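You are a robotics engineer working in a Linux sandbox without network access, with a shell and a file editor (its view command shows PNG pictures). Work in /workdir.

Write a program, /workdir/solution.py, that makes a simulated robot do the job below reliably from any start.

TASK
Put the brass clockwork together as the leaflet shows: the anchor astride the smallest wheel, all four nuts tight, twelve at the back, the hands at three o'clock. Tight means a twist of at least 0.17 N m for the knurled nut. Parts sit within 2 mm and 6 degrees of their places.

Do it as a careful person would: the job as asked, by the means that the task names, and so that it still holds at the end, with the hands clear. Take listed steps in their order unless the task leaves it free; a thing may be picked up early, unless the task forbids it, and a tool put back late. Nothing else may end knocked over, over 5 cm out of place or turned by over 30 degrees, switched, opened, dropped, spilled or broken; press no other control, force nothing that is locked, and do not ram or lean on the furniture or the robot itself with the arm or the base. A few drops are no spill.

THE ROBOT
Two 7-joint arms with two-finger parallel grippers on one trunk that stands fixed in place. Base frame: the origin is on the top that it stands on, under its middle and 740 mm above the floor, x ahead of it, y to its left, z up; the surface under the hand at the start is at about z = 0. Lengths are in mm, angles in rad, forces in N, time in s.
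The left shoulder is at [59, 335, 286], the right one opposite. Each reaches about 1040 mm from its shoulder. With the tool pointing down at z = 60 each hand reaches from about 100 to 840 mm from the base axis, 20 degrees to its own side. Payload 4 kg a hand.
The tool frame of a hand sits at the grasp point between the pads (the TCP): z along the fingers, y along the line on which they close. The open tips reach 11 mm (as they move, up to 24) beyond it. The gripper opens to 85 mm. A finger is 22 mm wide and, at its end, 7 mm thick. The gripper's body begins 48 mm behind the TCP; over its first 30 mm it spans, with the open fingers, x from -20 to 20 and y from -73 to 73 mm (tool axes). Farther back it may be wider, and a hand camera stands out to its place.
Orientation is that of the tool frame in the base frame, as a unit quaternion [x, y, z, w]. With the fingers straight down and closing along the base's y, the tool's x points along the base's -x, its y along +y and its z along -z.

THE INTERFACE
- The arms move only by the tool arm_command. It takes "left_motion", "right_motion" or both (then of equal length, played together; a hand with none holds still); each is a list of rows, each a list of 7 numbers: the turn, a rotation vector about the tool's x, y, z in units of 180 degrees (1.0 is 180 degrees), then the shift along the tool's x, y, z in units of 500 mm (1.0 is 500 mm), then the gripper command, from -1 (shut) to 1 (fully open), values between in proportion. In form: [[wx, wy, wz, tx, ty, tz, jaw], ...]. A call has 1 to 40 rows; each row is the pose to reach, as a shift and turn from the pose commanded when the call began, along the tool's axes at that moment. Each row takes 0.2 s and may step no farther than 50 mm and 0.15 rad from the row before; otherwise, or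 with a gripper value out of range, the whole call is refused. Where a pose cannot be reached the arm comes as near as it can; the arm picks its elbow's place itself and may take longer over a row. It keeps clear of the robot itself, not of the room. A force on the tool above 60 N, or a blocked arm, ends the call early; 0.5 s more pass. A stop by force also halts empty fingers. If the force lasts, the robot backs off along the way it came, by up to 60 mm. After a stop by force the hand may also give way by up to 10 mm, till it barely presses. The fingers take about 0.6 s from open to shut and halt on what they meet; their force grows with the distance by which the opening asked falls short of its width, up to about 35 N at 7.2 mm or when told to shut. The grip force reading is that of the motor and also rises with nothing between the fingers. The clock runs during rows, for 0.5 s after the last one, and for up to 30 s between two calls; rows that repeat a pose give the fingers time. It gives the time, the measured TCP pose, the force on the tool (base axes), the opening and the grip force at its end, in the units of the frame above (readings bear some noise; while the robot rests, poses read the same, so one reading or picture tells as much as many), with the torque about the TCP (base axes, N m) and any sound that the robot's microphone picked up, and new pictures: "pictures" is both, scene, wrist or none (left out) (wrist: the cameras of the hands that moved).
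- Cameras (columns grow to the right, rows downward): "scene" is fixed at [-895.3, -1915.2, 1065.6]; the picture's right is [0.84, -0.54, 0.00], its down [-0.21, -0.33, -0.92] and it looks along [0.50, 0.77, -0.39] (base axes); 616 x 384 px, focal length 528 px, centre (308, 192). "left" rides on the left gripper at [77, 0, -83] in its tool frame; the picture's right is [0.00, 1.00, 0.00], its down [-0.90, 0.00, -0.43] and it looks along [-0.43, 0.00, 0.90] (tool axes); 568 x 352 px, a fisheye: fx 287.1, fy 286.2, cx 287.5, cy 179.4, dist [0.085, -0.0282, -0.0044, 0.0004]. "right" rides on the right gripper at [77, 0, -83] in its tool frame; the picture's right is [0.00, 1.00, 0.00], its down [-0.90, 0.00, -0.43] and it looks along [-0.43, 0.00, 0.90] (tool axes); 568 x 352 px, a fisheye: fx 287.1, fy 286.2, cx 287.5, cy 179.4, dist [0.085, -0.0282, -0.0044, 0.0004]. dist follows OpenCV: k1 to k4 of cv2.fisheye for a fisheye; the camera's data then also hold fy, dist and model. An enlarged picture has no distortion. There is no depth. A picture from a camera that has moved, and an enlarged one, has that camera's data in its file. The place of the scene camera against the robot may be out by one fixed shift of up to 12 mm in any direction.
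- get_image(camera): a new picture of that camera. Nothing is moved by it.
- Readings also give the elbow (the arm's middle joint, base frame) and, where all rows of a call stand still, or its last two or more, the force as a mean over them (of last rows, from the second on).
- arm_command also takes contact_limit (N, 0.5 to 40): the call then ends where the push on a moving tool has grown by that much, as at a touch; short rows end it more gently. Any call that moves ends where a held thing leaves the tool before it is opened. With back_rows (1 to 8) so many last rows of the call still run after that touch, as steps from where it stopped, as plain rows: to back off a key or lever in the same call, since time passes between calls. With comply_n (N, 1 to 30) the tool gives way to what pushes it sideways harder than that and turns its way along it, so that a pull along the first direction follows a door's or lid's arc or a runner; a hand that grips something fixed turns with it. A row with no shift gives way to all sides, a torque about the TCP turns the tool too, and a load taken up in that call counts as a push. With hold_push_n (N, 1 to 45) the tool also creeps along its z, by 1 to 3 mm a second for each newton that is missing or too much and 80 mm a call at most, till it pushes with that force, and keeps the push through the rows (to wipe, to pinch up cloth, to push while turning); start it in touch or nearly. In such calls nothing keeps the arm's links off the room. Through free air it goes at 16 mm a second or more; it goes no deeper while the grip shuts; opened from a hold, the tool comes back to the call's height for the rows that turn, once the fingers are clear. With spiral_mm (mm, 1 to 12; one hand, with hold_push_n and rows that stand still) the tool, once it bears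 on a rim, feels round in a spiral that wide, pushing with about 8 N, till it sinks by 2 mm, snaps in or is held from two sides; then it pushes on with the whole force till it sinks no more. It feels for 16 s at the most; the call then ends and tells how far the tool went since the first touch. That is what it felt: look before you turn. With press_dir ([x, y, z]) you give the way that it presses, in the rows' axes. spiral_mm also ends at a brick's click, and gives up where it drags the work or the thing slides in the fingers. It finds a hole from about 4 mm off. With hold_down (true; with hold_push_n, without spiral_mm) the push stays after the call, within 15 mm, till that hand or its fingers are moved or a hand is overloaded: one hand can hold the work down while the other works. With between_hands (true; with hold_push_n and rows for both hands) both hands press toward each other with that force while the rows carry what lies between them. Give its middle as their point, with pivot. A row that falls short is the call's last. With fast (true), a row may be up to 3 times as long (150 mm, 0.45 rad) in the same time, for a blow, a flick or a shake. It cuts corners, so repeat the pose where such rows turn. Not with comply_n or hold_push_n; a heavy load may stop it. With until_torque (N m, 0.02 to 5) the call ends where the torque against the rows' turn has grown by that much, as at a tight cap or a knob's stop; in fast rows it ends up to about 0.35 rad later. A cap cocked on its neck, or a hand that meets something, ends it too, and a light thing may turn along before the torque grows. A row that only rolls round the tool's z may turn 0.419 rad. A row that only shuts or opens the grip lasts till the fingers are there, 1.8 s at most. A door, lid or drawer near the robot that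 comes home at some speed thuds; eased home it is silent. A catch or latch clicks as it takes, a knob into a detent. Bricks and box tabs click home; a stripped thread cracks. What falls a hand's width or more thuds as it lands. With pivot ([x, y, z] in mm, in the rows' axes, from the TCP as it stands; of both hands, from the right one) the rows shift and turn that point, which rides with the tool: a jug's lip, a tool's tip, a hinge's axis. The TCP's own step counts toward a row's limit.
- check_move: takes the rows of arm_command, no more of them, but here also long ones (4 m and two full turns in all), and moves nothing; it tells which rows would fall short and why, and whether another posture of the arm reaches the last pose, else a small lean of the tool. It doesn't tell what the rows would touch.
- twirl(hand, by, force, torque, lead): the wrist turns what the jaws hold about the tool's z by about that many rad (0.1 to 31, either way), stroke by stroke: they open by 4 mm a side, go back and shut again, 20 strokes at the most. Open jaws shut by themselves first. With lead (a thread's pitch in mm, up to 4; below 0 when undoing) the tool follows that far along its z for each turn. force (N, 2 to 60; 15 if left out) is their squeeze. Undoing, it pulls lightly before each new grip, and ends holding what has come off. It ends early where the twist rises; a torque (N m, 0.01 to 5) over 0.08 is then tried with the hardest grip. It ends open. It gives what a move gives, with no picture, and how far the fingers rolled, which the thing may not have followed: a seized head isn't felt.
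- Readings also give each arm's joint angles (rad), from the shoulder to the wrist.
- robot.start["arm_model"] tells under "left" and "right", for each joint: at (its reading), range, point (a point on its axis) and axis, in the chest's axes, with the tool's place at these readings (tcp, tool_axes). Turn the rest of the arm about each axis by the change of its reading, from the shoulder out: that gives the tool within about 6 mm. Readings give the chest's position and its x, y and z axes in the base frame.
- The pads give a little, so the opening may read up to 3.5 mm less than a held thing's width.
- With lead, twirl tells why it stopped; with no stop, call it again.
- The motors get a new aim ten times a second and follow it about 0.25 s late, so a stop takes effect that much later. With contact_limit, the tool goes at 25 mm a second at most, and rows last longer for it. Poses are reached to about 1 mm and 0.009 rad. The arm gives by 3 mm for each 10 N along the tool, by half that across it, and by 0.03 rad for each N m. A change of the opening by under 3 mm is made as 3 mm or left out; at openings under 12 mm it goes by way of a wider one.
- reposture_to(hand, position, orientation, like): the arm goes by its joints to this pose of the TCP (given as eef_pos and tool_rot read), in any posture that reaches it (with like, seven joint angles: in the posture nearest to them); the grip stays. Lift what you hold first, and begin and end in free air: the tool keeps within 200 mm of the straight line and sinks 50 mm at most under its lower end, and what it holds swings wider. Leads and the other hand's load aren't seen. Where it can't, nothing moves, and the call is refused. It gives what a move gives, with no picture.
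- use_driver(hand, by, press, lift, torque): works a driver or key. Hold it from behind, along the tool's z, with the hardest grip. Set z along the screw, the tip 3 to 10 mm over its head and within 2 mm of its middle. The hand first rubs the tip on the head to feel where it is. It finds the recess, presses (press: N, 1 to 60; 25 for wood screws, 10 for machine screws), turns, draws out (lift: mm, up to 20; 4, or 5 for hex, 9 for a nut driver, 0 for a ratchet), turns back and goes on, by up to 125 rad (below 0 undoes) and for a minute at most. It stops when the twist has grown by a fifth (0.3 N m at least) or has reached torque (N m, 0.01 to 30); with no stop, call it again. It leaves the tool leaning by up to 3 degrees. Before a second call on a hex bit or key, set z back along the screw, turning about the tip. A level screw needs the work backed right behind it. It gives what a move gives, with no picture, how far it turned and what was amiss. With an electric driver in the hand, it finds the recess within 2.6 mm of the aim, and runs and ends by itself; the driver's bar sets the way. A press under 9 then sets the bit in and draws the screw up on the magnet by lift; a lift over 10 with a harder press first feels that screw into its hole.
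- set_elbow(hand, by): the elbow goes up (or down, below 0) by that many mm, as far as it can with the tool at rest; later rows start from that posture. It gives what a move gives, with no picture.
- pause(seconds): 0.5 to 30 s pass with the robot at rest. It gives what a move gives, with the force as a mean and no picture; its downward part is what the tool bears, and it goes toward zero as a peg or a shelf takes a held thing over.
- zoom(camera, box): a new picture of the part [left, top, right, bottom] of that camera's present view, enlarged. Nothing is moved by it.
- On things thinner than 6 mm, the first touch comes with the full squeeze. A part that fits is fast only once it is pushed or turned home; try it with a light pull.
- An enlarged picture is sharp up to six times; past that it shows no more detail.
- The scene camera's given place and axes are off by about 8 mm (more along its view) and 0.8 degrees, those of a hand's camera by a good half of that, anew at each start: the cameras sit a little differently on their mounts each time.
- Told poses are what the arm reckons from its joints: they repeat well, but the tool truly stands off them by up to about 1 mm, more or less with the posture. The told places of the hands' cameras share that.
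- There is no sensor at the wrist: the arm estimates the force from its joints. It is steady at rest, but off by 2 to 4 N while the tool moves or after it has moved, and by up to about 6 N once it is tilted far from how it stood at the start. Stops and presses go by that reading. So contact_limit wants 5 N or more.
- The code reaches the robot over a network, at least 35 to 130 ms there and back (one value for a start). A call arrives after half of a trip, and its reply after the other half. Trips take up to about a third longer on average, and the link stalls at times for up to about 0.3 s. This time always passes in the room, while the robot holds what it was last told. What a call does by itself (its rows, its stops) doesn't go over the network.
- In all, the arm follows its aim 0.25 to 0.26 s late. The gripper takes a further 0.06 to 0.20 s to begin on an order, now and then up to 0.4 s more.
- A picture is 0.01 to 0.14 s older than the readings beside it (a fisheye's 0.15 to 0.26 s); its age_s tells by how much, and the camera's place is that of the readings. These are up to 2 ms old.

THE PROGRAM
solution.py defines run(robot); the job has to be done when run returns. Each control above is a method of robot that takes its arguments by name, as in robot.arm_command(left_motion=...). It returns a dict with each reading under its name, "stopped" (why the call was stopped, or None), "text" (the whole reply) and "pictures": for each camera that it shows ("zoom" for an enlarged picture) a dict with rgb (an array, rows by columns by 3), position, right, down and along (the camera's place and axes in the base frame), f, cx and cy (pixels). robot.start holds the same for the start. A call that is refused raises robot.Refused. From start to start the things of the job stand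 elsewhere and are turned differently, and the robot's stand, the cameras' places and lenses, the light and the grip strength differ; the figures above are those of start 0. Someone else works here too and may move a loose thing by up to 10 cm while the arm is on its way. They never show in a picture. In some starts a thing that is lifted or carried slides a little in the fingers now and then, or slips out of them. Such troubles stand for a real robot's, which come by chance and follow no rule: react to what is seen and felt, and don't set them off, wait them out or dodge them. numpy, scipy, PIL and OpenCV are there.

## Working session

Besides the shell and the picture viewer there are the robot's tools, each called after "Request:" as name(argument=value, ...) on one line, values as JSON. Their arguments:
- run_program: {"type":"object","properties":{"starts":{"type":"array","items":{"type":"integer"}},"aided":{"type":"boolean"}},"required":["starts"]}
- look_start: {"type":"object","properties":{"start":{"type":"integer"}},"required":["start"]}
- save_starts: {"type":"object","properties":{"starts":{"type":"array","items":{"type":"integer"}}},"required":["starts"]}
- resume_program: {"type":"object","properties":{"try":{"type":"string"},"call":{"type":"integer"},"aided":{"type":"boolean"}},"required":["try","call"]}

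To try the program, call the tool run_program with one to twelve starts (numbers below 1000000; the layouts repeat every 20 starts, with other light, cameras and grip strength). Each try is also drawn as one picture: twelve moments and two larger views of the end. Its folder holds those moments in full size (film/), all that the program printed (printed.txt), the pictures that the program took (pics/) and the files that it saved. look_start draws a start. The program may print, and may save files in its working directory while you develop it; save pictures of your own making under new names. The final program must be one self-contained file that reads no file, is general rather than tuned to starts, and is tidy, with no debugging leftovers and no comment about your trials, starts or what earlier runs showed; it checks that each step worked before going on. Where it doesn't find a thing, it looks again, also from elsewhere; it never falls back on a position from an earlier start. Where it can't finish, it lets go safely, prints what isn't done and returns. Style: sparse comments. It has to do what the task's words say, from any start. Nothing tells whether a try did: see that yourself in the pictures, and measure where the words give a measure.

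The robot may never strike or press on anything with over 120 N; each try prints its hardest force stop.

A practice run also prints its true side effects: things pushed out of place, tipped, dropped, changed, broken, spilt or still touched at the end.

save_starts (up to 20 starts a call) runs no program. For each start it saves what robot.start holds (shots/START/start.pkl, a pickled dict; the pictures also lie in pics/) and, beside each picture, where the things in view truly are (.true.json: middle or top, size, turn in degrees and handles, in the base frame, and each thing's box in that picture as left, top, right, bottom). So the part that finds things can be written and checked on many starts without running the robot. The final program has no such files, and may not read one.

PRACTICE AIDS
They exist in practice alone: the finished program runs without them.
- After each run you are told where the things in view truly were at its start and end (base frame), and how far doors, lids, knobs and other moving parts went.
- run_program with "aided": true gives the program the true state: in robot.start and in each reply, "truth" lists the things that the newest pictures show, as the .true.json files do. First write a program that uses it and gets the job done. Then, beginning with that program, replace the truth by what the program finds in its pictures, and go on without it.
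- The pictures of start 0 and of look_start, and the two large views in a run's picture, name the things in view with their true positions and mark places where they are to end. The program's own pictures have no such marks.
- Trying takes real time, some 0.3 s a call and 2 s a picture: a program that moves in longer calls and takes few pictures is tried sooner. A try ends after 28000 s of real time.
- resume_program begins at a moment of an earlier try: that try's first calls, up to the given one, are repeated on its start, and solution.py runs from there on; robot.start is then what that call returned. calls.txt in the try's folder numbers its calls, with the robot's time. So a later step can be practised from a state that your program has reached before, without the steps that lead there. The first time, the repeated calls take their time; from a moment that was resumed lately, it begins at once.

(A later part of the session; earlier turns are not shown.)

```bash
cd /workdir && cat src/d_vision.py src/e_search.py
```

```text
# ---------------------------------------------------------------- pictures

def ramp(x, zero, one):
    return np.clip((x - zero) / (one - zero), 0, 1)


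def band(x, a, b, c, d):
    return np.minimum(ramp(x, a, b), ramp(x, d, c))


def cast(scene, eye, rays):
    """Range, paint and surface number of the first hit among (shape, pose) pairs."""
    depth = np.full(len(rays), np.inf)
    paint = np.full(len(rays), TABLE)
    surface = np.full(len(rays), -1)
    for n, (shape, T) in enumerate(scene):
        to = carry(T, shape.middle) - eye
        near = np.flatnonzero(to @ to - (rays @ to) ** 2 < (shape.radius + 3) ** 2)
        if len(near):
            t, k, lid = shape.cast(carry(inv(T), eye), rays[near] @ T[:3, :3])
            first = t < depth[near]
            i, k = near[first], k[first]
            skyward = lid[first] != (shape is NUT.shape and abs(T[2, 2]) < 0.5)
            depth[i], paint[i] = t[first], np.where((shape.paint[k] == SHINY) & skyward, WHITE, shape.paint[k])
            surface[i] = 1000 * n + 2 * k + lid[first]
    return depth, paint, surface


class View:
    """An undistorted picture with its camera's pose, and what hides part of it."""

    def __init__(self, picture, camera, gains=(1, 1, 1), hiding=()):
        self.camera, self.eye, self.hiding = camera, camera[:3, 3], list(hiding)
        self.f, self.centre = picture['f'], np.array([picture['cx'], picture['cy']]) - 0.5
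        rgb = np.minimum(picture['rgb'] / np.float32(255) * np.float32(gains), np.float32(min(*gains, 1)))
        self.rgb = cv2.GaussianBlur(rgb, (0, 0), 0.7)
        self.size = np.array(rgb.shape[1::-1])
        self.lab = cv2.cvtColor(self.rgb, cv2.COLOR_RGB2Lab) * np.float32([1, 1.6, 1.2])
        self._paints = None

    @property
    def paints(self):
        """For each paint, how well each pixel matches it, from 0 to 1."""
        if self._paints is None:
            hue, sat, val = cv2.split(cv2.cvtColor(self.rgb, cv2.COLOR_RGB2HSV))
            lit = ramp(val, 0.10, 0.20)
            glare = band(hue, 40, 46, 66, 80) * band(sat, 0.12, 0.22, 0.45, 0.58) * ramp(val, 0.4, 0.6)
            maps = {
                TABLE: band(hue, 85, 110, 180, 195) * ramp(sat, 0.10, 0.20) * ramp(val, 0.05, 0.12),
                BRASS: np.minimum(1, glare + band(hue, 36, 42, 62, 80) * ramp(sat, 0.40, 0.55) * lit),
                OAK: band(hue, 12, 20, 36, 42) * ramp(sat, 0.45, 0.58) * lit,
                PINE: np.maximum(glare, band(hue, 15, 24, 44, 54) * band(sat, 0.14, 0.24, 0.45, 0.58) * ramp(val, 0.25, 0.4)),
                WHITE: ramp(sat, 0.24, 0.14) * ramp(val, 0.28, 0.42),
                DARK: np.maximum(ramp(val, 0.16, 0.09), band(hue, 195, 210, 270, 300) * ramp(val, 0.32, 0.22)),
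                BLUE: band(hue, 192, 205, 235, 250) * ramp(sat, 0.35, 0.5) * ramp(val, 0.14, 0.24),
                RED: ramp(np.abs(wrap(hue, 360)), 20, 12) * ramp(sat, 0.35, 0.5) * lit,
                SHINY: np.full(hue.shape, 0.5)}
            self._paints = np.dstack([maps[k] for k in range(len(maps))]).astype(np.float32)
        return self._paints

    @property
    def downward(self):
        """The pixels that look steeply down."""
        return self.rays(np.dstack(np.meshgrid(*map(np.arange, self.size))))[..., 2] < -0.5

    def project(self, points):
        p = (points - self.eye) @ self.camera[:3, :3]
        return self.centre + self.f * p[..., :2] / np.maximum(p[..., 2:], 1e-3)

    def rays(self, uv):
        xy = (uv - self.centre) / self.f
        return unit(np.concatenate([xy, np.ones(xy.shape[:-1] + (1,))], -1)) @ self.camera[:3, :3].T

    def onto(self, uv, height):
        rays = self.rays(uv)
        return self.eye + rays * (height - self.eye[2]) / np.minimum(rays[..., 2:], -1e-3)

    def shows(self, uv, margin=2):
        return ((uv > margin) & (uv < self.size - 1 - margin)).all(-1)

    def sample(self, image, uv):
        uv = uv.astype(np.float32)
        return cv2.remap(image, uv[..., 0], uv[..., 1], cv2.INTER_LINEAR, borderMode=cv2.BORDER_REPLICATE)

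    def presence(self, shape, T, others):
        """How much of the shape's paint shows where it should; None where too little of it is in sight."""
        middle = carry(T, shape.middle)
        across = np.dstack([*np.mgrid[-12:13, -12:13], np.zeros((25, 25))]).reshape(-1, 3) * shape.radius / 12
        points = middle + across @ self.camera[:3, :3].T
        uv = self.project(points)
        paint = cast([(shape, T)], self.eye, unit(points - self.eye))[1]
        due = (paint != TABLE) & (paint != SHINY)
        seen = due & self.shows(uv) & (cast([(shape, T), *others, *self.hiding], self.eye, unit(points - self.eye))[2] < 1000)
        if seen.sum() < 0.7 * max(1, due.sum()):
            return None
        u, v = np.rint(uv[seen]).astype(int).T
        return self.paints[v, u, paint[seen]].mean()

    def edge_points(self, shape, T, others, spacing):
        """The shape's visible edge points with their normals in the picture and the paints on both sides."""
        scale = norm(carry(T, shape.middle) - self.eye) / self.f
        local, tangent, trust = shape.edges(carry(inv(T), self.eye), spacing * scale)
        P = carry(T, local)
        uv = self.project(P)
        along = self.project(P + 0.1 * tangent @ T[:3, :3].T) - uv
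        keep = self.shows(uv, 6) & (norm(along, axis=1) > 0.02 / scale)
        local, P, uv, trust, along = local[keep], P[keep], uv[keep], trust[keep], unit(along[keep])
        normal = along[:, ::-1] * (1, -1)
        scene = [(shape, T), *others, *self.hiding]
        (d0, p0, s0), (d1, p1, s1) = (cast(scene, self.eye, self.rays(uv + k * normal)) for k in (-0.8, 0.8))
        reach = norm(P - self.eye, axis=1)
        slack = 1.0 + 4 * scale
        keep = (cast(scene, self.eye, unit(P - self.eye))[0] > reach - slack) & (s0 != s1)
        keep &= np.minimum(d0, d1) > reach - 2 * slack
        with np.errstate(invalid='ignore'):
            level = (s0 % 2 == 1) & (s1 % 2 == 1) & (np.abs(d0 - d1) < slack)
        keep &= ((s0 // 1000 == 0) | (s1 // 1000 == 0)) & ~(level & (p0 == p1))
        trust = trust * np.where(p0 == p1, 0.3, 1.0)
        return local[keep], normal[keep], trust[keep], p0[keep], p1[keep]

    def find_edges(self, uv, normal, paint0, paint1, reach):
        """Offset of the best edge along each normal, in pixels, and its strength from 0 to 1."""
        s = np.arange(-reach - 1.5, reach + 1.6, 0.5)
        grid = uv[:, None] + s[:, None] * normal[:, None]
        side = normal[:, None, ::-1] * (1, -1)
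        colour = sum(self.sample(self.lab, grid + k * side) for k in (-1.2, 0, 1.2)) / 3
        slope = norm(colour[:, 4:] - colour[:, :-4], axis=2)
        s = s[2:-2]
        score = np.sqrt(slope) * np.exp(-0.5 * (s / (0.8 * reach)) ** 2)
        if reach > 2.5:
            rows = np.arange(len(uv))[:, None]
            for paint, k in ((paint0, -2.0), (paint1, 2.0)):
                at = np.rint(np.clip(grid[:, 2:-2] + k * normal[:, None], 0, self.size - 1)).astype(int)
                score = score * (0.3 + self.paints[at[..., 1], at[..., 0], paint[rows]])
        peak = (slope[:, 1:-1] >= slope[:, :-2]) & (slope[:, 1:-1] > slope[:, 2:])
        i = (score[:, 1:-1] * peak).argmax(1)
        rows = np.arange(len(uv))
        a, b, c = (slope[rows, i + k] for k in range(3))
        offset = s[i + 1] + 0.25 * np.clip((a - c) / np.minimum(a - 2 * b + c, -1e-6), -1, 1)
        return offset, ramp(b, 2.5, 14) * peak[rows, i]


class Fit:
    """A fitted pose, the share of its edges that were found, and its information matrix."""

    def __init__(self, T, share=0.0, info=None):
        self.T, self.share, self.info = T, share, info


def fit(views, shape, T, spread, others=(), reaches=(8, 5, 3, 2, 2), spacing=6.0):
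    """Refines a pose by the edges in the views; spread is the start's uncertainty, as a step."""
    start, prior = T, np.diag(1 / np.square(spread))
    share, info = 0.0, np.zeros((6, 6))
    for reach in reaches:
        found = []
        for view in views:
            local, normal, trust, p0, p1 = view.edge_points(shape, T, others, spacing)
            if len(local):
                uv = view.project(carry(T, local))
                offset, strength = view.find_edges(uv, normal, p0, p1, reach)
                found.append((view, local, normal, uv + offset[:, None] * normal, trust, strength))
        if not found:
            break
        trust, strength = (np.concatenate([f[k] for f in found]) for k in (4, 5))
        for width in np.geomspace(1.3 * reach, max(1.2, 0.5 * reach), 4):
            error, slope = [], []
            for view, local, normal, target, _, _ in found:
                P = carry(T, local)
                uv = view.project(P)
                error.append(((target - uv) * normal).sum(1))
                depth = (P - view.eye) @ view.camera[:3, 2]
                pull = np.c_[view.f * normal, -((uv - view.centre) * normal).sum(1)] / depth[:, None]
                pull = pull @ view.camera[:3, :3].T
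                slope.append(np.c_[pull, np.cross(P - T[:3, 3], pull)])
            error, slope = np.concatenate(error), np.vstack(slope)
            weight = trust * strength * np.maximum(0, 1 - (error / width) ** 2) ** 2 / (0.75 * reach) ** 2
            info = slope.T @ (slope * weight[:, None])
            T = nudged(T, np.linalg.solve(info + prior, slope.T @ (weight * error) + prior @ gap(T, start)))
        share = (trust * (strength > 0.15) * (np.abs(error) < 1.2)).sum() / trust.sum()
    return Fit(T, share, info)


def fit_about(hop, views, shape, T, *settings):
    """A fit from T, or from starts hop mm round it if that one is poor."""
    best = fit(views, shape, T, *settings)
    for angle in np.arange(6) * PI / 3:
        if best.share > 0.62:
            break
        found = fit(views, shape, shifted(T, hop * flat(angle)), *settings)
        best = found if found.share > best.share + 0.04 else best
    return best


def flipped(kind, T, eye, ground):
    """The pose in which a part would look much the same from the eye if it rested the other way up."""
    T = T @ kind.flip
    sight = T[:3, 3] - eye
    return shifted(T, sight * (ground - lowest([(kind.shape, T)])) / min(sight[2], -50))


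def solve_mount(sightings):
    """A camera's offset from its told pose, the block's pose and the worst misfit.

    Each sighting is the told pose, the block's pose in the camera's frame, and its information matrix.
    """
    told, seen, _ = sightings[-1]
    level = yawed(heading((told @ seen)[:3, 0]), (told @ seen)[:3, 3] * (1, 1, 0))
    noise = np.diag(np.square([0.3, 0.3, 0.3, 0.0015, 0.0015, 0.0015]))
    weights = [np.linalg.cholesky(inv(inv(info + 1e-6 * np.eye(6)) + noise)).T for _, _, info in sightings]

    def misfit(x):
        mount, block = pose(x[:3], x[3:6]), nudged(level, x[6:])
        errors = [weight @ gap(block, told @ mount @ seen) for (told, seen, _), weight in zip(sightings, weights)]
        return np.concatenate([x / (5, 5, 7, 0.015, 0.015, 0.015, 30, 30, 0.4, 0.001, 0.001, 0.1), *errors])

    x = least_squares(misfit, np.zeros(12), loss='soft_l1', f_scale=2, x_scale=[1, 1, 1, 0.003, 0.003, 0.003] * 2).x
    return pose(x[:3], x[3:6]), nudged(level, x[6:]), np.abs(misfit(x)).max()


# ---------------------------------------------------------------- finding things

@functools.lru_cache(None)
def stances(kind):
    """The ways in which a thing may rest, upright first, each with its middle over the origin."""
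    def rested(R):
        at = -R @ kind.shape.middle
        return pose([at[0], at[1], -(kind.shape.skin @ R[2]).min()], R)

    def turns(period, step):
        return [yawed(a)[:3, :3] for a in np.linspace(0, period, max(1, round(period / step)), endpoint=False)]

    upright = [rested(R) for R in turns(kind.period, np.clip(8 / kind.shape.radius, 0.08, 0.26))]
    leaning = [rested(R @ pose(turn=(0, lean, 0))[:3, :3] @ roll) for lean in kind.leans
               for R in turns(2 * PI, 0.4) for roll in turns(kind.period, 0.55)]
    return upright, leaning


class Search:
    """What the known things leave unexplained in a view, and templates matched to that."""

    def __init__(self, view, scene, ground, on_table):
        self.view, self.scene, self.ground, self.on_table = view, list(scene), ground, on_table
        self.uv = np.dstack(np.meshgrid(*(np.arange(0, n, 2.0) for n in view.size)))
        self.rays = view.rays(self.uv).reshape(-1, 3)
        self.paints = view.paints[::2, ::2]
        self.depth = np.full(len(self.rays), np.inf)
        self.paint = np.full(len(self.rays), TABLE)
        self.explain(self.scene + view.hiding)

    def explain(self, bodies):
        depth, paint, _ = cast(bodies, self.view.eye, self.rays)
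        nearer = depth < self.depth
        self.depth[nearer], self.paint[nearer] = depth[nearer], paint[nearer]
        shape = self.paints.shape[:2]
        paint, reach = self.paint.reshape(shape), np.ones((5, 5), np.uint8)
        known = np.dstack([cv2.dilate((paint == k).astype(np.uint8), reach) for k in range(SHINY + 1)])
        self.loose = np.maximum(0, self.paints - (self.paints * known).max(2, keepdims=True)) * (1 - known[..., SHINY:])
        self.loose[..., TABLE] = self.loose[..., SHINY] = 0
        level = np.where(np.isfinite(self.depth), self.view.eye[2] + self.depth * self.rays[:, 2], -1)
        self.level = level.reshape(shape).astype(np.float32)

    def seeds(self, kind):
        """Places where enough unexplained paint of the kind's colour lies together."""
        height = kind.shape.middle[2]
        scale = 2 * (self.view.eye[2] - height) / max(0.5, -self.view.camera[2, 2]) / self.view.f
        size = 0.5 * kind.shape.radius / scale
        mass = cv2.GaussianBlur(self.loose[..., kind.paint] * (self.rays[:, 2] < -0.35).reshape(self.uv.shape[:2]),
                                (0, 0), size, borderType=cv2.BORDER_CONSTANT)
        peaks = (mass == ndimage.maximum_filter(mass, 2 * int(size) + 1)) & (mass > 0.04)
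        spots = []
        for uv in self.uv[peaks][np.argsort(-mass[peaks])]:
            for level in (TOP, DECK, 0):
                spot = self.view.onto(uv, level + height)
                if self.ground(spot) >= level:
                    break
            if self.on_table(spot) > -0.5 * kind.shape.radius:
                spots.append(spot)
        return spots[:10]

    def match(self, kind, poses, seed, slack=0.6):
        """The best of the poses shifted near the seed, and its quality up to 1."""
        view, radius = self.view, kind.shape.radius
        step = radius / 15
        n = int(15 / max(0.5, unit(view.eye - seed)[2])) + 3
        m = n + int(15 * slack)
        cells = np.dstack([*np.mgrid[-m:m + 1, -m:m + 1], np.zeros((2 * m + 1,) * 2)]) * step + seed
        uv = view.project(cells)
        blur = max(0.3, 0.2 * step * view.f / norm(view.eye - seed))
        used = set(kind.shape.paint) - {SHINY} | {kind.paint}
        patch = {k: view.sample(cv2.GaussianBlur(self.loose[..., k], (0, 0), blur), uv / 2) for k in used}
        seen = (view.shows(uv) & (view.sample(self.level, uv / 2) < seed[2] + 3 + 5 * (kind in WHEELS)))
        seen = seen.astype(np.float32)
        rays = unit(cells[m - n:m + n + 1, m - n:m + n + 1].reshape(-1, 3) - view.eye)

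        def total(image, mask):
            return cv2.matchTemplate(image, mask.astype(np.float32), cv2.TM_CCORR)

        best, floor = (-1.0, None), self.ground(seed)
        for T in poses:
            T = shifted(T, (*seed[:2], floor))
            paint = cast([(kind.shape, T)], view.eye, rays)[1].reshape(2 * n + 1, -1)
            on = (paint != TABLE) & (paint != SHINY)
            ring = ndimage.binary_dilation(paint != TABLE, iterations=2) & (paint == TABLE)
            shown = total(seen, on)
            quality = sum(total(patch[k] * seen, paint == k) for k in used) / (shown + 1e-3)
            quality -= 0.8 * total(patch[kind.paint] * seen, ring) / (total(seen, ring) + 1e-3)
            quality *= ramp(shown / max(1, on.sum()), *((0.1, 0.3) if radius > 85 else (0.5, 0.85)))
            i = np.unravel_index(quality.argmax(), quality.shape)
            if quality[i] > best[0]:
                best = quality[i], shifted(T, (np.r_[i, m - n] - (m - n)) * step)
        return best

    def best(self, kind, seed, leaning):
        """A fitted thing of this kind near the seed, if there is one."""
        poses = stances(kind)[leaning]
        quality, T = self.match(kind, poses, seed) if poses else (0, None)
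        if quality < 0.25:
            return None
        quality, T = self.match(kind, poses, np.r_[carry(T, kind.shape.middle)[:2], seed[2]], 0.2)
        if quality < 0.3:
            return None
        size = kind.shape.radius / 15 * self.view.f / norm(self.view.eye - seed)
        lean = 0.15 if leaning else 0.03 if kind in (PLATE, *WHEELS) else 0.003
        settings = ([8, 8, 3 if lean > 0.01 else 0.5, lean, lean, 0.2], self.scene,
                    np.geomspace(max(3, 1.5 * size), 2, 5), 4)
        found = fit([self.view], kind.shape, T, *settings)
        if found.share < 0.72 and not kind.reversible and kind.under:
            over = fit([self.view], kind.shape, flipped(kind, found.T, self.view.eye, self.ground(seed)), *settings)
            found = over if over.share > found.share + 0.1 else found
        whole = kind not in PARTS or self.view.shows(self.view.project(carry(found.T, kind.shape.skin))).all()
        return Thing(kind, found.T, (quality + found.share) / 2 * (1 if whole else 0.88))

    def find(self, wanted):
        """Things of the wanted kinds (listed once for each that is missing), the surest first."""
        wanted, found = list(wanted), []
        for leanings, needed in (((False,), SURE), ((False, True), 0.5)):
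            offers = [self.best(kind, seed, leaning) for kind in dict.fromkeys(wanted)
                      for seed in self.seeds(kind) for leaning in leanings]
            for thing in sorted(filter(None, offers), key=lambda thing: -thing.score):
                if thing.score < needed:
                    break
                if thing.kind in wanted and all(norm(thing.middle - other.middle) > 20 for other in found):
                    found.append(thing)
                    wanted.remove(thing.kind)
                    self.scene.append(thing.body)
                    self.explain([thing.body])
        return found


def find_leaflet(views, on_table):
    """The leaflet's pose, from the longest straight border of white on green well inside the table."""
    points, inward = [], []
    for view in views:
        green, white = (cv2.GaussianBlur(view.paints[..., k], (0, 0), 1.5) for k in (TABLE, WHITE))
        v, u = np.nonzero((green > 0.4) & (white > 0.25) & view.downward)
        uv, slope = np.c_[u, v].astype(float), np.dstack(np.gradient(green)[::-1])[v, u]
        points.append(view.onto(uv, 0))
        inward.append(view.onto(uv - unit(slope), 0) - points[-1])
    points, inward = np.vstack(points), np.vstack(inward)
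    inside = np.array([on_table(p) > 70 for p in points], bool)
    points, inward, best = points[inside], inward[inside], (32, None)
    for angle in np.arange(0, 2 * PI, 0.015):
        local = carry(yawed(-angle), points[inward @ flat(angle) > 0])
        if len(local) < 50:
            continue
        cells = np.histogram2d(local[:, 0], local[:, 1], 240, [(-1200, 1200)] * 2)[0] > 0
        cells = cells[1:] | cells[:-1]
        lengths = ndimage.uniform_filter1d(cells.astype(float), 42, axis=1) * 42
        i, j = np.unravel_index(lengths.argmax(), lengths.shape)
        if lengths[i, j] > best[0]:
            near = (np.abs(local[:, :2] - (10 * i - 1190, 10 * j - 1200)) < (10, 230)).all(1)
            best = lengths[i, j], carry(yawed(angle), local[near]), angle
    if best[1] is None:
        return None
    *along, x, y = cv2.fitLine(best[1][:, :2].astype(np.float32), cv2.DIST_HUBER, 0, 0.1, 0.001).ravel()
    foot = yawed(best[2] + wrap(heading(np.array(along)) - PI / 2 - best[2], PI), (x, y, 0))
    ends = np.percentile(carry(inv(foot), best[1])[:, 1], (0.5, 99.5))
    return foot @ pose((0, ends.mean(), 0))
```

```bash
cd /workdir && cat devtail.py x_main.py mock.py lg sb; ls; ls runs 2>/dev/null | head -50; nproc
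```

```text
# ---- dev hooks
import pickle as _pk, time as _time, traceback as _tb
np.set_printoptions(precision=2, suppress=True, linewidth=200)
_B = [None]; _N = [0]
def _log(*a):
    t = _B[0].arms[0].readings['time'] if _B[0] else 0
    with open('log.txt', 'a') as f:
        f.write(f'{t:6.1f} {_time.time() - _T0:5.0f} ' + ' '.join(str(x) for x in a) + '\n')
_T0 = _time.time()
_say = print
print = _log
_init = Bench.__init__
def _i(self, robot):
    _init(self, robot); _B[0] = self
Bench.__init__ = _i
_zoom = Arm.zoom
def _z(self, box):
    picture = self.robot.zoom(camera=self.side, box=[float(x) for x in box])['pictures']['zoom']
    b = _B[0]; _N[0] += 1
    import sys
    who = [f.name for f in _tb.extract_stack()[:-1] if f.name not in ('look', 'look_wide', 'look_at', '<listcomp>')][-1]
    d = dict(picture={**picture, 'rgb': cv2.imencode('.png', picture['rgb'])[1]}, side=self.side, who=who, readings={k: v for k, v in self.readings.items() if k not in ('pictures', 'truth')},
             arms=[(a.mount, a.gains, a.width, b.things.index(a.load) if a.load in b.things else None, a.load_in_tool) for a in b.arms],
             things=[(t.kind.name, t.T, t.seated) for t in b.things], scores=[t.score for t in b.things], outline=b.outline, wall=b.wall[1][1] if b.wall else None)
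    _pk.dump(d, open(f'v{_N[0]:03d}.pkl', 'wb'))
    _log(f'   [v{_N[0]:03d} {who} {self.side}]')
    return View(picture, told_camera(picture) @ self.mount, self.gains, self.hand()[:1])
Arm.zoom = _z
def show(b):
    for t in b.things:
        print(f'  {t.kind.name:13s}', t.middle.round(1), 'yaw %.0f tilt %.0f' % (np.degrees(heading(t.T[:3, 0])), np.degrees(tilt_of(t.T))), 'score %.2f' % getattr(t, 'score', 0))
def checkpoint(b, name):
    _pk.dump(dict(arms=[(a.mount, a.gains, a.width, b.things.index(a.load) if a.load in b.things else None, a.load_in_tool, a.camera_in_tool) for a in b.arms],
                  things=[(t.kind.name, t.T, t.seated, t.oriented) for t in b.things], outline=b.outline, wall=b.wall[1][1], arm_model=b.arms[0].robot.start['arm_model'],
                  pictures={a.side: {**a.lens, 'rgb': np.zeros(a.lens['rgb'].shape[:2] + (0,))} for a in b.arms},
                  steps=[b.things.index(s.part) if s.part in b.things else None for s in b.steps], scores=[t.score for t in b.things],
                  widths=[a.load_width for a in b.arms], state=[(s.screwed, s.done) for s in b.steps]), open(f'ck_{name}.pkl', 'wb'))
    print(f'== checkpoint {name} after call {_C[0]}')
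_C = [0]
class _Count:
    def __init__(s, r): s._r = r; s.start = r.start; s.Refused = r.Refused
    def __getattr__(s, n):
        f = getattr(s._r, n)
        def g(**k):
            _C[0] += 1
            return f(**k)
        return g
def restore(robot, blob):
    d = _pk.loads(blob); robot.start = dict(robot.start); robot.start['arm_model'] = d['arm_model']; robot.start['pictures'] = d['pictures']
    b = Job(robot); K = {k.name: k for k in [*PARTS, BLOCK, TRAY, REST]}
    for name, T, seated, oriented in d['things']:
        t = Thing(K[name], T); t.seated, t.oriented = seated, oriented; b.things.append(t)
    for a, (m, g, w, l, H, c) in zip(b.arms, d['arms']):
        a.mount, a.gains, a.width, a.load, a.load_in_tool, a.camera_in_tool = m, g, w, (None if l is None else b.things[l]), H, c
    b.outline = d['outline']; b.wall = [(LEAFLET, d['wall'] @ LEAFLET_LEAN), (WALL, d['wall'])]
    for s, k in zip(b.steps, d['steps']): s.part = None if k is None else b.things[k]
    for t, x in zip(b.things, d.get('scores', ())): t.score = x
    for a, x in zip(b.arms, d.get('widths', ())): a.load_width = x
    for s, x in zip(b.steps, d.get('state', ())): s.screwed, s.done = x
    return b
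_send = Arm.send
def _s(self, poses, **options):
    start = self.tool
    stop = _send(self, poses, **options)
    if stop and not options:
        _log('   !!', self.side, stop, '| from', self.polar(start), 'to', self.polar(poses[-1]), 'got', self.polar(self.tool), 'joints', self.reading('joint angles'), 'elbow', self.reading('elbow'),
             'model elbow', self.joints(self.tool)[0].round(), self.readings['text'][:200].replace('\n', ' '))
    return stop
Arm.send = _s
_call = Arm.call
def _c(self, name, **a):
    try:
        return _call(self, name, **a)
    except Refusal as e:
        _log('   !!', self.side, e, self.polar(self.tool), a.get('position')); raise
Arm.call = _c
_move = Arm.move
def _m(self, goal):
    g0 = gap(self.tool, goal)
    _move(self, goal)
    if VERBOSE: _log('      move', g0 * [1, 1, 1, 1e3, 1e3, 1e3], '->', gap(self.tool, goal) * [1, 1, 1, 1e3, 1e3, 1e3])
Arm.move = _m
VERBOSE = False

def run(robot):
    robot = _Count(robot)
    try:
        if BLOB:
            b = restore(robot, BLOB); _C[0] = CALLS
        else:
            b = Job(robot)
            b.persist(b.prepare, attempts=5)
            show(b)
            checkpoint(b, 'S')
        try:
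            if not any(s.done for s in b.steps):
                with contextlib.suppress(Setback):
                    b.persist(b.face_leaflet, attempts=6)
            for n, step in enumerate(b.steps[:LAST]):
                if not step.done and n not in SKIP:
                    checkpoint(b, n)
                    b.do(step)
            checkpoint(b, LAST)
            _say('ALL DONE')
        except Setback as e:
            print('Giving up', e); _say('GAVE UP', step.kind.name, e)
        b.stand_down()
    except Exception:
        print(_tb.format_exc()); _say(_tb.format_exc()[-100:])
"""kinematic mock with perfect vision: mock.py ck.pkl [slip rate] [seed]"""
from dev import *
import dev, sys, time, traceback
LOG=[]
def quiet(*a): LOG.append(' '.join(map(str,a)))
dev.print=quiet
def put(arm,T):
    R=arm.readings; s=arm.side
    R[s+'_eef_pos']=T[:3,3].copy(); R[s+'_tool_rot']=Rotation.from_matrix(T[:3,:3]).as_quat()
    R[s+'_joint angles']=arm.posture(T); R[s+'_elbow']=arm.joints(T)[0]
def call(self,name,**a):
    R=self.readings; s=self.side; reply={'stopped':None,'fingers rolled':16}
    if name=='arm_command':
        rows=a[s+'_motion']; start=self.tool
        P=[start@pose(np.array(r[3:6])*500,np.array(r[:3])*PI) for r in rows]
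        for T in P:
            sp=norm(self.joints(T)[1]-self.shoulder)
            if not 235<sp<731: quiet('!! out of reach',s,round(sp),self.polar(T)); break
        put(self,P[-1]); w=(rows[-1][6]+1)*42.5
        R[s+'_grip_width']=w if w>1 else getattr(self,'mock_width',0)
        R['time']+=0.2*len(rows)+0.5
    elif name=='reposture_to':
        j=np.array(R[s+'_joint angles']); put(self,pose(a['position'],Rotation.from_quat(a['orientation']).as_matrix()))
        R['time']+=1+3*np.abs(j-R[s+'_joint angles']).max()
    elif name=='twirl': reply['stopped']='torque asked for'
    if self.load:
        self.load.T=self.tool@self.load_in_tool
        if self.empty: raise Slip('slip')
    return reply
Arm.call=call
Arm.look=lambda *a:None
def stance_list(kind):
    if kind in WHEELS:
        lv=kind.flip[2,3]/2-1.5; R=kind.radius
        lean=np.arctan2(lv,R-6) if kind is not WHEELS[0] else 0
        return [0,lean,lean,PI-np.arctan2(47-lv,R-6),PI]
    return {ANCHOR:[0,1.5,1.5,1.15,1.9],PILLAR:[0,PI/2,PI/2],NUT:[0,0,PI/2],HOUR:[0,0,PI],MINUTE:[0,0,PI]}.get(kind,[0])
class Mock(Job):
    rate=0; limbo=None
    def land(self,thing,tilt,spread):
        k=thing.kind; c=thing.middle*(1,1,0)
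        for n in range(400):
            T=yawed(self.rnd.uniform(0,7))@pose(turn=(0,tilt,0))@yawed(self.rnd.uniform(0,7) if k is not ANCHOR else self.rnd.choice([PI/2,-PI/2]))
            p=c+self.rnd.normal(0,spread+n/4,3)*(1,1,0)
            T=shifted(T,p-carry(T,k.shape.middle)*(1,1,0)+(min(8,self.ground(p))+0.3-lowest([(k.shape,T)]))*UP)
            if self.on_table(p)>40 and clearance([(k.shape,T)],self.bodies(thing)+self.fixed(),1)>0.1: break
        t=Thing(k,T); t.oriented=True; self.limbo.append(t); quiet('landed',k.name,t.middle.round(),'tilt %.2f'%tilt)
    def discover(self,arm,view,kinds=None):
        self.things+=self.limbo; self.limbo=[]
    def examine(self,arm,thing,views,reach=3): thing.oriented=True; thing.score=1; return True
    def gauge(self,arm): return True
    def sight_seat(self,arm,step): return np.eye(4)
    def sight_block(self,arm): pass
    def lower(self,arm,goal,marks,force=6):
        h=6.4 if arm.load and arm.load.kind is NUT and goal[2,3]>60 else 0
        arm.move(shifted(goal,h*UP)); return h
    def close_on(self,arm,thing,grip,back):
        arm.mock_width=grip.width-1
        ok=super().close_on(arm,thing,grip,back)
        if ok and thing.kind is not BLOCK and self.rnd.random()<self.rate:
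            self.withdraw(arm,30); self.land(thing,self.rnd.choice(stance_list(thing.kind)),30); arm.readings[arm.side+'_grip_width']=0; raise Slip('slip')
        return ok
    def let_go(self,arm,thing):
        super().let_go(arm,thing)
        if tilt_of(thing.T)>0.1:
            quiet('tipped at %.2f'%tilt_of(thing.T))
            k=thing.kind; self.land(thing,stance_list(k)[1] if k in WHEELS+[ANCHOR,PILLAR] else 0 if tilt_of(thing.T)<1.15 else PI/2,8)
def load(ck):
    n=int(os.path.dirname(ck).split('start')[-1].split('_')[0]); d=loadr(ck)
    b=Mock(Fake(n)); b.limbo=[]
    for name,T,seated,oriented in d['things']:
        t=Thing(KINDS_[name],T); t.seated,t.oriented=seated,True; b.things.append(t)
    b.outline=d['outline']; b.wall=[(LEAFLET,d['wall']@LEAFLET_LEAN),(WALL,d['wall'])]
    for a in b.arms: put(a,a.tool)
    return b
def play(ck,rate=0,seed=0):
    b=load(ck); b.rate=rate; b.rnd=np.random.default_rng(seed); LOG.clear(); t0=time.time(); end='done'; step=None
    try:
        with contextlib.suppress(Setback): b.persist(b.face_leaflet,attempts=2)
        for n,step in enumerate(b.steps):
            quiet('==',n); b.persist(b.assemble,step,attempts=8)
            if step.kind is NUT: step.screwed=30; b.persist(b.tighten,step,attempts=2)
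            step.done=True
    except Setback as e: end='FAILED '+step.kind.name
    except Exception: end=traceback.format_exc()
    b.stand_down()
    return b,end,time.time()-t0
if __name__=='__main__':
    rate=float(os.environ.get('RATE',0)); seed=int(os.environ.get('SEED',0))
    for ck in sys.argv[1:]:
        b,end,t=play(ck,rate,seed)
        print('##',ck,end,'cpu %.0f sim %.0f'%(t,b.readings['time']),'relays',sum('last False' in l for l in LOG),flush=True)
        last=None
        for l in LOG:
            if l.startswith('=='): n=l
            if os.environ.get('V') or (l.startswith(('Setback','!!','View','turn','landed','tipped')) and 'slip' not in l and l!=last): print('   ',n if 'n' in dir() else '',l[:130])
            if l.startswith('Setback'): last=l
#!/bin/bash
# lg run [from-checkpoint]: short log
d=$(ls -d /workdir/runs/$1*|head -1); sed -n "/${2:-.}/,\$p" $d/log.txt | grep -v -E ' move |\[v[0-9]' | cut -c1-${W:-170}
#!/bin/bash
# sb run: setbacks per start
for d in /workdir/runs/$1*; do echo "## $(basename $d) $(tail -1 $d/log.txt | cut -c1-13)"; awk '/== checkpoint/{c=$5} /Setback: |!!|Error|given up/{$1="";$2=""; print "  ["c"]" substr($0,2,'${W:-70}')}' $d/log.txt | uniq -c | sed 's/^ *1  / /;s/^ */ /' | head -${N:-12}; done
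build.sh
dev.py
devtail.py
geo.py
lg
lib0.py
lib1.py
mk.py
mock.py
mont.py
pics
pk.py
rect.py
runs
sb
shots
solution.py
src
src_ctx4
start0
t1.py
t2.py
t3.py
t4.py
t5.py
t6.py
t7.py
t8.py
t9.py
tt.py
u1.py
u2.py
v
w1.py
w10.py
w2.py
w3.py
w4.py
w5.py
w6.py
w7.py
w8.py
w9.py
x_cfg.py
x_elbow.py
x_exp.py
x_main.py
x_survey.py
x_turn.py
x_wide.py
y1.py
002_start1
003_start2
004_start2
005_start3
006_start3
007_start3
008_start3
009_start3
010_start22
010_start26
010_start27
011_start22
011_start26
011_start30
012_start23
013_start23
014_start23
015_start23
016_start23
016_start24
017_start23
018_start23
019_start23
020_start40
020_start41
020_start42
020_start46
020_start47
020_start48
020_start49
020_start51
020_start52
020_start54
020_start55
020_start56
021_start8
022_start41
023_start62
023_start65
023_start66
023_start67
023_start68
023_start70
023_start71
023_start72
023_start73
023_start74
023_start76
023_start77
2
```

```bash
cd /workdir && W=200 ./lg 023_start71 'checkpoint S' | head -70; echo; W=200 ./lg 023_start72 | head -50
```

```text
 158.0   237 == checkpoint S after call 66
 164.0   243 block: share 0.87 moved [-0.43 -0.03 -0.    0.25  1.47  1.33]
 164.0   251 turn: right pins 3 lift 40 [0.   0.   0.   0.   0.   1.65]
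 178.6   262 block: share 0.90 moved [ 0.63  0.05  0.9  -3.6   0.43 -1.34]
 185.5   267 gripped 49.6 26.5 [-0.7, 0.2, 0.5] [ 0.19 -0.22 -0.42 -0.   -0.01  0.01]
 191.7   271 Setback: the block left the fingers
 203.4   283 block: share 0.90 moved [ -3.45  -4.2    0.    -2.18   0.16 126.96]
 203.4   290 turn: right pins 3 lift 40 [0.   0.   0.   0.   0.   1.52]
 218.7   299 block: share 0.91 moved [-0.08 -0.14  0.52 -3.18  1.27 -1.35]
 225.5   303 gripped 49.6 27.1 [0.4, -1.2, 0.0] [-0.02 -0.   -0.39 -0.   -0.    0.  ]
 231.6   308 Setback: the block left the fingers
 243.2   316 block: share 0.88 moved [ -3.6   -4.57  -0.08  -0.32  -0.55 126.14]
 243.2   319 turn: right pins 3 lift 40 [0.   0.   0.   0.   0.   1.39]
 256.9   328 block: share 0.89 moved [ 0.42 -0.64  0.9  -2.01  0.97  0.38]
 263.8   332 gripped 49.6 26.9 [-0.5, -1.0, 0.1] [-0.49 -0.41 -0.5   0.    0.    0.  ]
 269.6   336 Setback: the block left the fingers
 281.5   344 block: share 0.88 moved [ -4.82  -4.74   5.07 -37.7   23.64 131.74]
 281.5   346 turn: right pins 3 lift 20 [0.   0.   0.   0.   0.   1.25]
 295.5   354 block: share 0.89 moved [  1.39   0.57   4.7  -39.78  19.67  -0.05]
 303.8   359 gripped 49.6 26.9 [3.8, -0.2, 1.3] [-0.44 -0.32 -0.4   0.    0.01  0.  ]
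 312.9   367 Setback: the block left the fingers
 324.1   376 block: share 0.06 moved [  0.2   -3.16  -4.34   0.6   -5.01 -34.24]
 327.0   379 Setback: the block was not where it had been
 329.7   382 block: share 0.90 moved [ 0.86 -0.69  0.24 -0.94 -0.29 -0.34]
 329.7   384 turn: right pins 3 lift 40 [-20.     0.     0.     0.     0.     1.05]
 343.1   394 block: share 0.90 moved [ 0.09 -0.04  0.98 -1.04  0.81 -1.77]
 350.0   398 gripped 49.6 27.1 [2.3, -3.1, -1.5] [-0.4  -0.47 -0.76 -0.   -0.    0.01]
 355.6   402 Setback: the block left the fingers
 355.6   402 == checkpoint 0 after call 158

  14.5    22 calibrate left share 0.82 [  -5.14    6.54    6.53    3.71   -8.59 1580.34]
  26.9    31 calibrate left share 0.84 [ 1.43  0.47  2.37 -2.2  -4.09 -4.77]
  34.5    38 calibrate left share 0.87 [-0.77 -1.23 -0.04 -0.91 -0.16 -1.36]
  38.0    43 calibrate left share 0.87 [ 0.34  0.08  1.33 -5.39  0.29 -0.55]
  41.9    47 calibrate left share 0.89 [-0.6   0.31 -1.56  0.5   5.55 -0.24]
  46.4    52 calibrate left share 0.85 [ 0.05 -0.    0.31 -2.07  4.4  -0.08]
  46.4    52 left [  2.16  -3.76   8.24  -4.78 -11.7   -3.89] 3.6229290666925724
  60.6    63 calibrate right share 0.89 [ 4.03  3.21 -0.44  3.43 -5.27  4.88]
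  74.8    76 calibrate right share 0.79 [-0.69 -2.99 -1.83 -9.67 -0.26 -3.13]
  88.3    89 calibrate right share 0.88 [ 6.53  7.89  7.47  0.97 -2.25 -1.59]
  95.3    95 calibrate right share 0.87 [-0.12  0.45  0.9   5.29 -2.04  1.79]
 101.4   103 calibrate right share 0.79 [ 0.22 -1.35 -1.48 -3.87  1.08 -2.09]
 106.0   108 calibrate right share 0.78 [-0.07 -0.39 -0.08 -2.58 -0.69 -2.53]
 106.0   109 Setback: the right camera did not see the block well enough
 114.7   122 calibrate left share 0.81 [-0.52 -0.44 -0.83  0.73  2.73 -1.48]
 125.0   132 calibrate left share 0.87 [ 2.77  1.01  3.47  0.58 -5.83 -1.42]
 131.8   139 calibrate left share 0.85 [-2.6  -1.27  0.27 -2.78  0.19 -0.49]
 135.4   144 calibrate left share 0.86 [-0.69  0.91  0.1  -4.27  1.74  0.48]
 140.7   150 calibrate left share 0.88 [-0.81 -0.19  0.25 -5.27  1.88  1.59]
 145.2   156 calibrate left share 0.83 [ 0.15  0.69 -0.37  0.5   3.71  0.23]
 145.2   156 left [  2.09  -3.82   8.17  -5.26 -11.11  -3.59] 3.0747366894950026
 156.8   167 calibrate right share 0.78 [ 2.19  3.59 -4.05  1.33  4.65 -0.04]
 163.6   174 calibrate right share 0.89 [ 1.85 -1.52 -0.57 -4.23 -6.03 -1.14]
 174.9   182 calibrate right share 0.85 [-5.61  3.02 -3.75 -2.97  7.81  2.25]
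 181.2   189 calibrate right share 0.85 [ 1.49  0.27  1.11  0.66 -3.41  0.15]
 187.8   196 calibrate right share 0.88 [ 0.46  0.54 -0.47 -0.12  0.45  0.94]
 196.4   205 calibrate right share 0.78 [ 0.09 -1.58  0.05 -6.63 -0.23 -2.75]
 196.4   206 Setback: the right camera did not see the block well enough
 211.8   222 calibrate left share 0.86 [ 0.86  0.11 -0.96  1.65  2.99 -0.38]
 216.2   226 calibrate left share 0.86 [-0.62  1.53  1.14  1.8   2.64 -1.58]
 219.8   231 calibrate left share 0.87 [-1.21  0.   -0.5  -0.26  4.27 -1.2 ]
 223.8   236 calibrate left share 0.83 [0.72 0.6  0.96 0.13 1.25 0.71]
 227.4   240 calibrate left share 0.88 [-0.46  0.71 -0.61  2.11 -0.59  0.94]
 232.8   246 calibrate left share 0.80 [-0.35 -0.01  0.49 -0.76  1.69  0.18]
 232.8   246 left [  2.2   -3.61   8.01  -3.99 -11.84  -3.39] 2.8303530685055445
 239.0   253 calibrate right share 0.78 [ 3.15  2.99 -4.38 -5.23 -1.34  2.64]
 249.7   262 calibrate right share 0.89 [-3.05  2.38  0.07  5.1   6.52  4.16]
 261.0   271 calibrate right share 0.87 [  5.09  -7.07  -3.88 -11.89   1.3   -4.71]
 267.3   276 calibrate right share 0.87 [-0.81  1.4   0.67  2.6  -1.33  1.12]
 274.0   281 calibrate right share 0.88 [ 0.5   0.23 -0.37 -2.55 -1.29 -1.6 ]
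 282.6   286 calibrate right share 0.80 [-1.26 -0.28 -0.1   0.51  5.45  2.4 ]
 282.6   287 Setback: the right camera did not see the block well enough
 297.4   300 calibrate left share 0.80 [ 0.22  0.15 -0.61  1.61  4.5  -0.09]
 301.6   304 calibrate left share 0.85 [ 0.57 -1.26  1.36  1.03  2.48 -1.57]
 305.8   308 calibrate left share 0.87 [-1.57  3.39 -0.11  4.39  0.17 -0.38]
 312.1   312 calibrate left share 0.89 [-0.37  1.27 -0.57  0.55  5.59  1.21]
 315.4   315 calibrate left share 0.85 [0.45 0.21 0.53 1.19 1.24 1.21]
 320.6   319 calibrate left share 0.81 [-0.24 -0.53  0.21 -4.28  3.56 -1.31]
 320.6   319 left [  2.37  -4.06   8.44  -5.73 -10.96  -5.85] 2.751391561761842
 332.5   327 calibrate right share 0.89 [ 3.58  2.77 -4.47  3.04 -1.62 -0.98]
```

```bash
cd /workdir && for s in 62 66 67 68 74 76; do echo == $s; W=220 ./lg 023_start$s 'checkpoint S' | head -14; done; cat runs/023_start71/calls.txt | tail -60 | head -30
```

```text
== 62
 128.2   204 == checkpoint S after call 51
 136.2   212 block: share 0.88 moved [ 0.23  1.23 -0.04  4.34 -3.42 -0.86]
 136.2   218 turn: right pins 4 lift 20 [ 0.    0.    0.   -0.   -0.   -3.09]
 143.8   225 block: share 0.85 moved [-0.66 -0.9   1.07  2.86 -0.67  0.37]
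 151.0   229 gripped 61.2 44.5 [1.3, 4.5, 3.3] [-1.27 -0.11 -0.22 -0.01  0.    0.  ]
 164.7   243 lowered True [-0.33 -0.17  1.52 -0.    0.01 -0.01] [1.1, -0.4, -13.8]
 172.2   250 block: share 0.89 moved [ 0.41 -0.2  -0.13  2.28 -4.5   1.66]
 172.2   251 == checkpoint 0 after call 71
== 66
 170.2   287 == checkpoint S after call 50
 174.1   290 block: share 0.90 moved [-0.5  -0.91  0.08 -0.   -2.75  0.21]
 174.1   292 turn: left pins 4 lift 11 [ 0.   0.   0.  -0.  -0.  -3.1]
 180.4   296 block: share 0.88 moved [ 0.13 -0.05  1.53 -0.84 -2.38 -1.42]
 187.3   300 gripped 61.1 38.0 [-2.1, 1.0, -0.6] [ 0.04 -0.87 -0.84 -0.    0.   -0.  ]
 200.7   313 lowered True [ 0.11  0.09  1.54  0.01  0.   -0.  ] [0.5, -0.8, -7.4]
 210.1   320 block: share 0.89 moved [-0.13 -2.03  0.07 -1.3  -3.33  5.04]
 210.1   321 == checkpoint 0 after call 69
 221.3   330    !! right the arm fell short | from [  0.18 613.46 417.1    0.     0.    -0.25] to [ -0.22 292.12 224.06   0.     0.     0.  ] got [ -0.22 301.62 240.4   -0.    -0.02  -0.02] joints [-0.063, 0.052, 0.148, 
== 67
 179.3   274 == checkpoint S after call 71
 183.5   279 block: share 0.89 moved [-0.16  0.36 -0.73  1.16  0.84 -0.68]
 183.5   290 turn: right pins 3 lift 11 [0.   0.   0.   0.   0.   0.76]
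 193.5   298 block: share 0.88 moved [-0.    0.03  0.27  0.08 -0.95  0.62]
 200.6   302 gripped 49.6 37.1 [-0.2, -2.6, 1.6] [ 0.08  0.82 -0.13 -0.   -0.   -0.  ]
 207.9   310 lowered True [ 0.18 -0.45  0.43  0.01  0.    0.  ] [1.3, 1.4, -9.6]
 214.4   317 block: share 0.89 moved [ 0.11  0.94 -0.16  1.56 -0.16  0.41]
 214.4   323 turn: right pins 3 lift 70 [ 14.14 -14.14   0.     0.     0.     0.76]
 220.2   328 block: share 0.89 moved [-0.05  0.27  0.32  0.65 -1.97  1.16]
 227.4   332 gripped 49.6 36.5 [3.0, -1.9, 0.6] [-0.91  1.   -0.28  0.01 -0.    0.  ]
 238.9   344 lowered True [-0.25 -0.74  0.88  0.    0.01  0.  ] [0.2, 1.3, -10.3]
 244.3   348 block: share 0.88 moved [ 0.45  1.28 -0.53  1.83 -0.    5.76]
 244.3   350 == checkpoint 0 after call 101
== 68
 175.6   300 == checkpoint S after call 66
 180.5   304 block: share 0.86 moved [0.15 0.75 0.58 3.55 0.54 0.3 ]
 180.5   313 turn: right pins 4 lift 20 [0.   0.   0.   0.   0.   3.05]
 193.3   321 block: share 0.87 moved [-0.31 -0.99  0.38 -2.5   3.43 -0.49]
 202.9   327 gripped 61.6 27.5 [3.4, 0.4, 1.7] [-1.76 -1.03 -0.62 -0.    0.    0.01]
 216.2   340 lowered True [ 0.16 -0.62  2.42 -0.01  0.01 -0.  ] [-0.3, -1.0, -9.2]
 222.3   345 block: share 0.87 moved [-0.22  0.75 -0.29  4.29 -0.77 -9.9 ]
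 222.3   349 == checkpoint 0 after call 87
== 74
 139.5   240 == checkpoint S after call 50
 148.0   247 block: share 0.88 moved [ 0.32 -2.24 -0.02 -3.17 -1.46  3.49]
 148.0   258 turn: right pins 3 lift 11 [0.  0.  0.  0.  0.  1.7]
 164.0   270 block: share 0.89 moved [-0.6   2.43  0.88 -0.54 -0.06 -3.55]
 171.0   275 gripped 49.6 30.0 [-0.9, -3.8, 1.8] [-0.11  1.09  0.27  0.   -0.01  0.01]
 180.6   286 lowered True [-0.34 -1.05 16.13 -0.   -0.    0.  ] [1.7, -0.9, -9.3]
 182.1   287 lowered True [-0.4  0.3 11.4  0.   0.  -0. ] [0.4, 0.1, -9.9]
 196.1   298 block: share 0.89 moved [   1.26   -0.41   -0.02   -2.13   -1.5  -133.06]
 196.1   302 == checkpoint 0 after call 76
== 76
 233.0   350 == checkpoint S after call 66
 244.8   357 block: share 0.85 moved [ 1.72 -0.57 -3.3   0.55  1.48  1.99]
 244.8   362 turn: left pins 4 lift 11 [14.14 14.14  0.    0.    0.    1.71]
 257.5   370 block: share 0.89 moved [-0.15 -0.27 -1.74 -2.62  1.36 -0.27]
 264.6   374 gripped 61.2 38.0 [0.0, 2.3, 0.9] [ 0.74 -0.51 -0.75  0.   -0.    0.  ]
 266.1   375    !! left the arm fell short | from [ -1.3  681.29  55.6   -1.5   -0.     0.  ] to [ -1.3  681.98  65.85  -1.5    0.     0.  ] got [ -1.3  680.53  56.2   -1.5    0.    -0.  ] joints [1.297, 1.136, 0.009, 0.
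 270.1   378    !! left the arm fell short | from [ -1.3  680.91  55.7   -1.5    0.    -0.  ] to [ -1.3  680.91 119.7   -1.5    0.    -0.  ] got [ -1.3  682.45 130.    -1.5    0.    -0.  ] joints [1.295, 1.079, -0.002, 0
 270.1   378 Setback: the arm fell short
 273.0   381 block: share 0.90 moved [ 0.18 -1.61 -2.49  0.55  1.42  2.14]
 273.0   388 turn: left pins 4 lift 11 [14.14 14.14  0.    0.    0.    1.71]
 283.6   394 block: share 0.88 moved [-0.09  0.36 -1.82 -2.56  0.99 -1.99]
 290.6   398 gripped 61.6 37.5 [0.3, 4.8, 2.2] [ 0.2  -0.75 -0.15 -0.01  0.    0.  ]
 292.0   399    !! left the arm fell short | from [ -1.29 680.95  55.    -1.5    0.     0.01] to [ -1.29 681.73  65.85  -1.5    0.     0.  ] got [ -1.29 680.54  56.1   -1.5    0.    -0.  ] joints [1.293, 1.131, -0.002, 0
 296.0   402    !! left the arm fell short | from [ -1.3  681.06  55.3   -1.5    0.    -0.  ] to [ -1.3  681.06 119.3   -1.5    0.    -0.  ] got [ -1.3  682.08 130.4   -1.5    0.    -0.  ] joints [1.29, 1.072, -0.014, 0.
102 237.5 s reposture_to
103 240.4 s reposture_to
104 243.2 s reposture_to
105 243.3 s zoom
106 243.7 s zoom
107 248.3 s reposture_to
108 251.2 s reposture_to
109 254.0 s reposture_to
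110 256.9 s reposture_to
111 256.9 s zoom
112 258.6 s arm_command
113 262.0 s arm_command
114 263.8 s arm_command
115 266.1 s arm_command
116 268.0 s arm_command
117 269.6 s arm_command
118 272.6 s reposture_to
119 275.6 s reposture_to
120 278.5 s reposture_to
121 281.5 s reposture_to
122 281.5 s zoom
123 282.4 s zoom
124 286.9 s reposture_to
125 289.9 s reposture_to
126 292.7 s reposture_to
127 295.5 s reposture_to
128 295.6 s zoom
129 297.3 s arm_command
130 300.7 s arm_command
131 302.1 s arm_command
```

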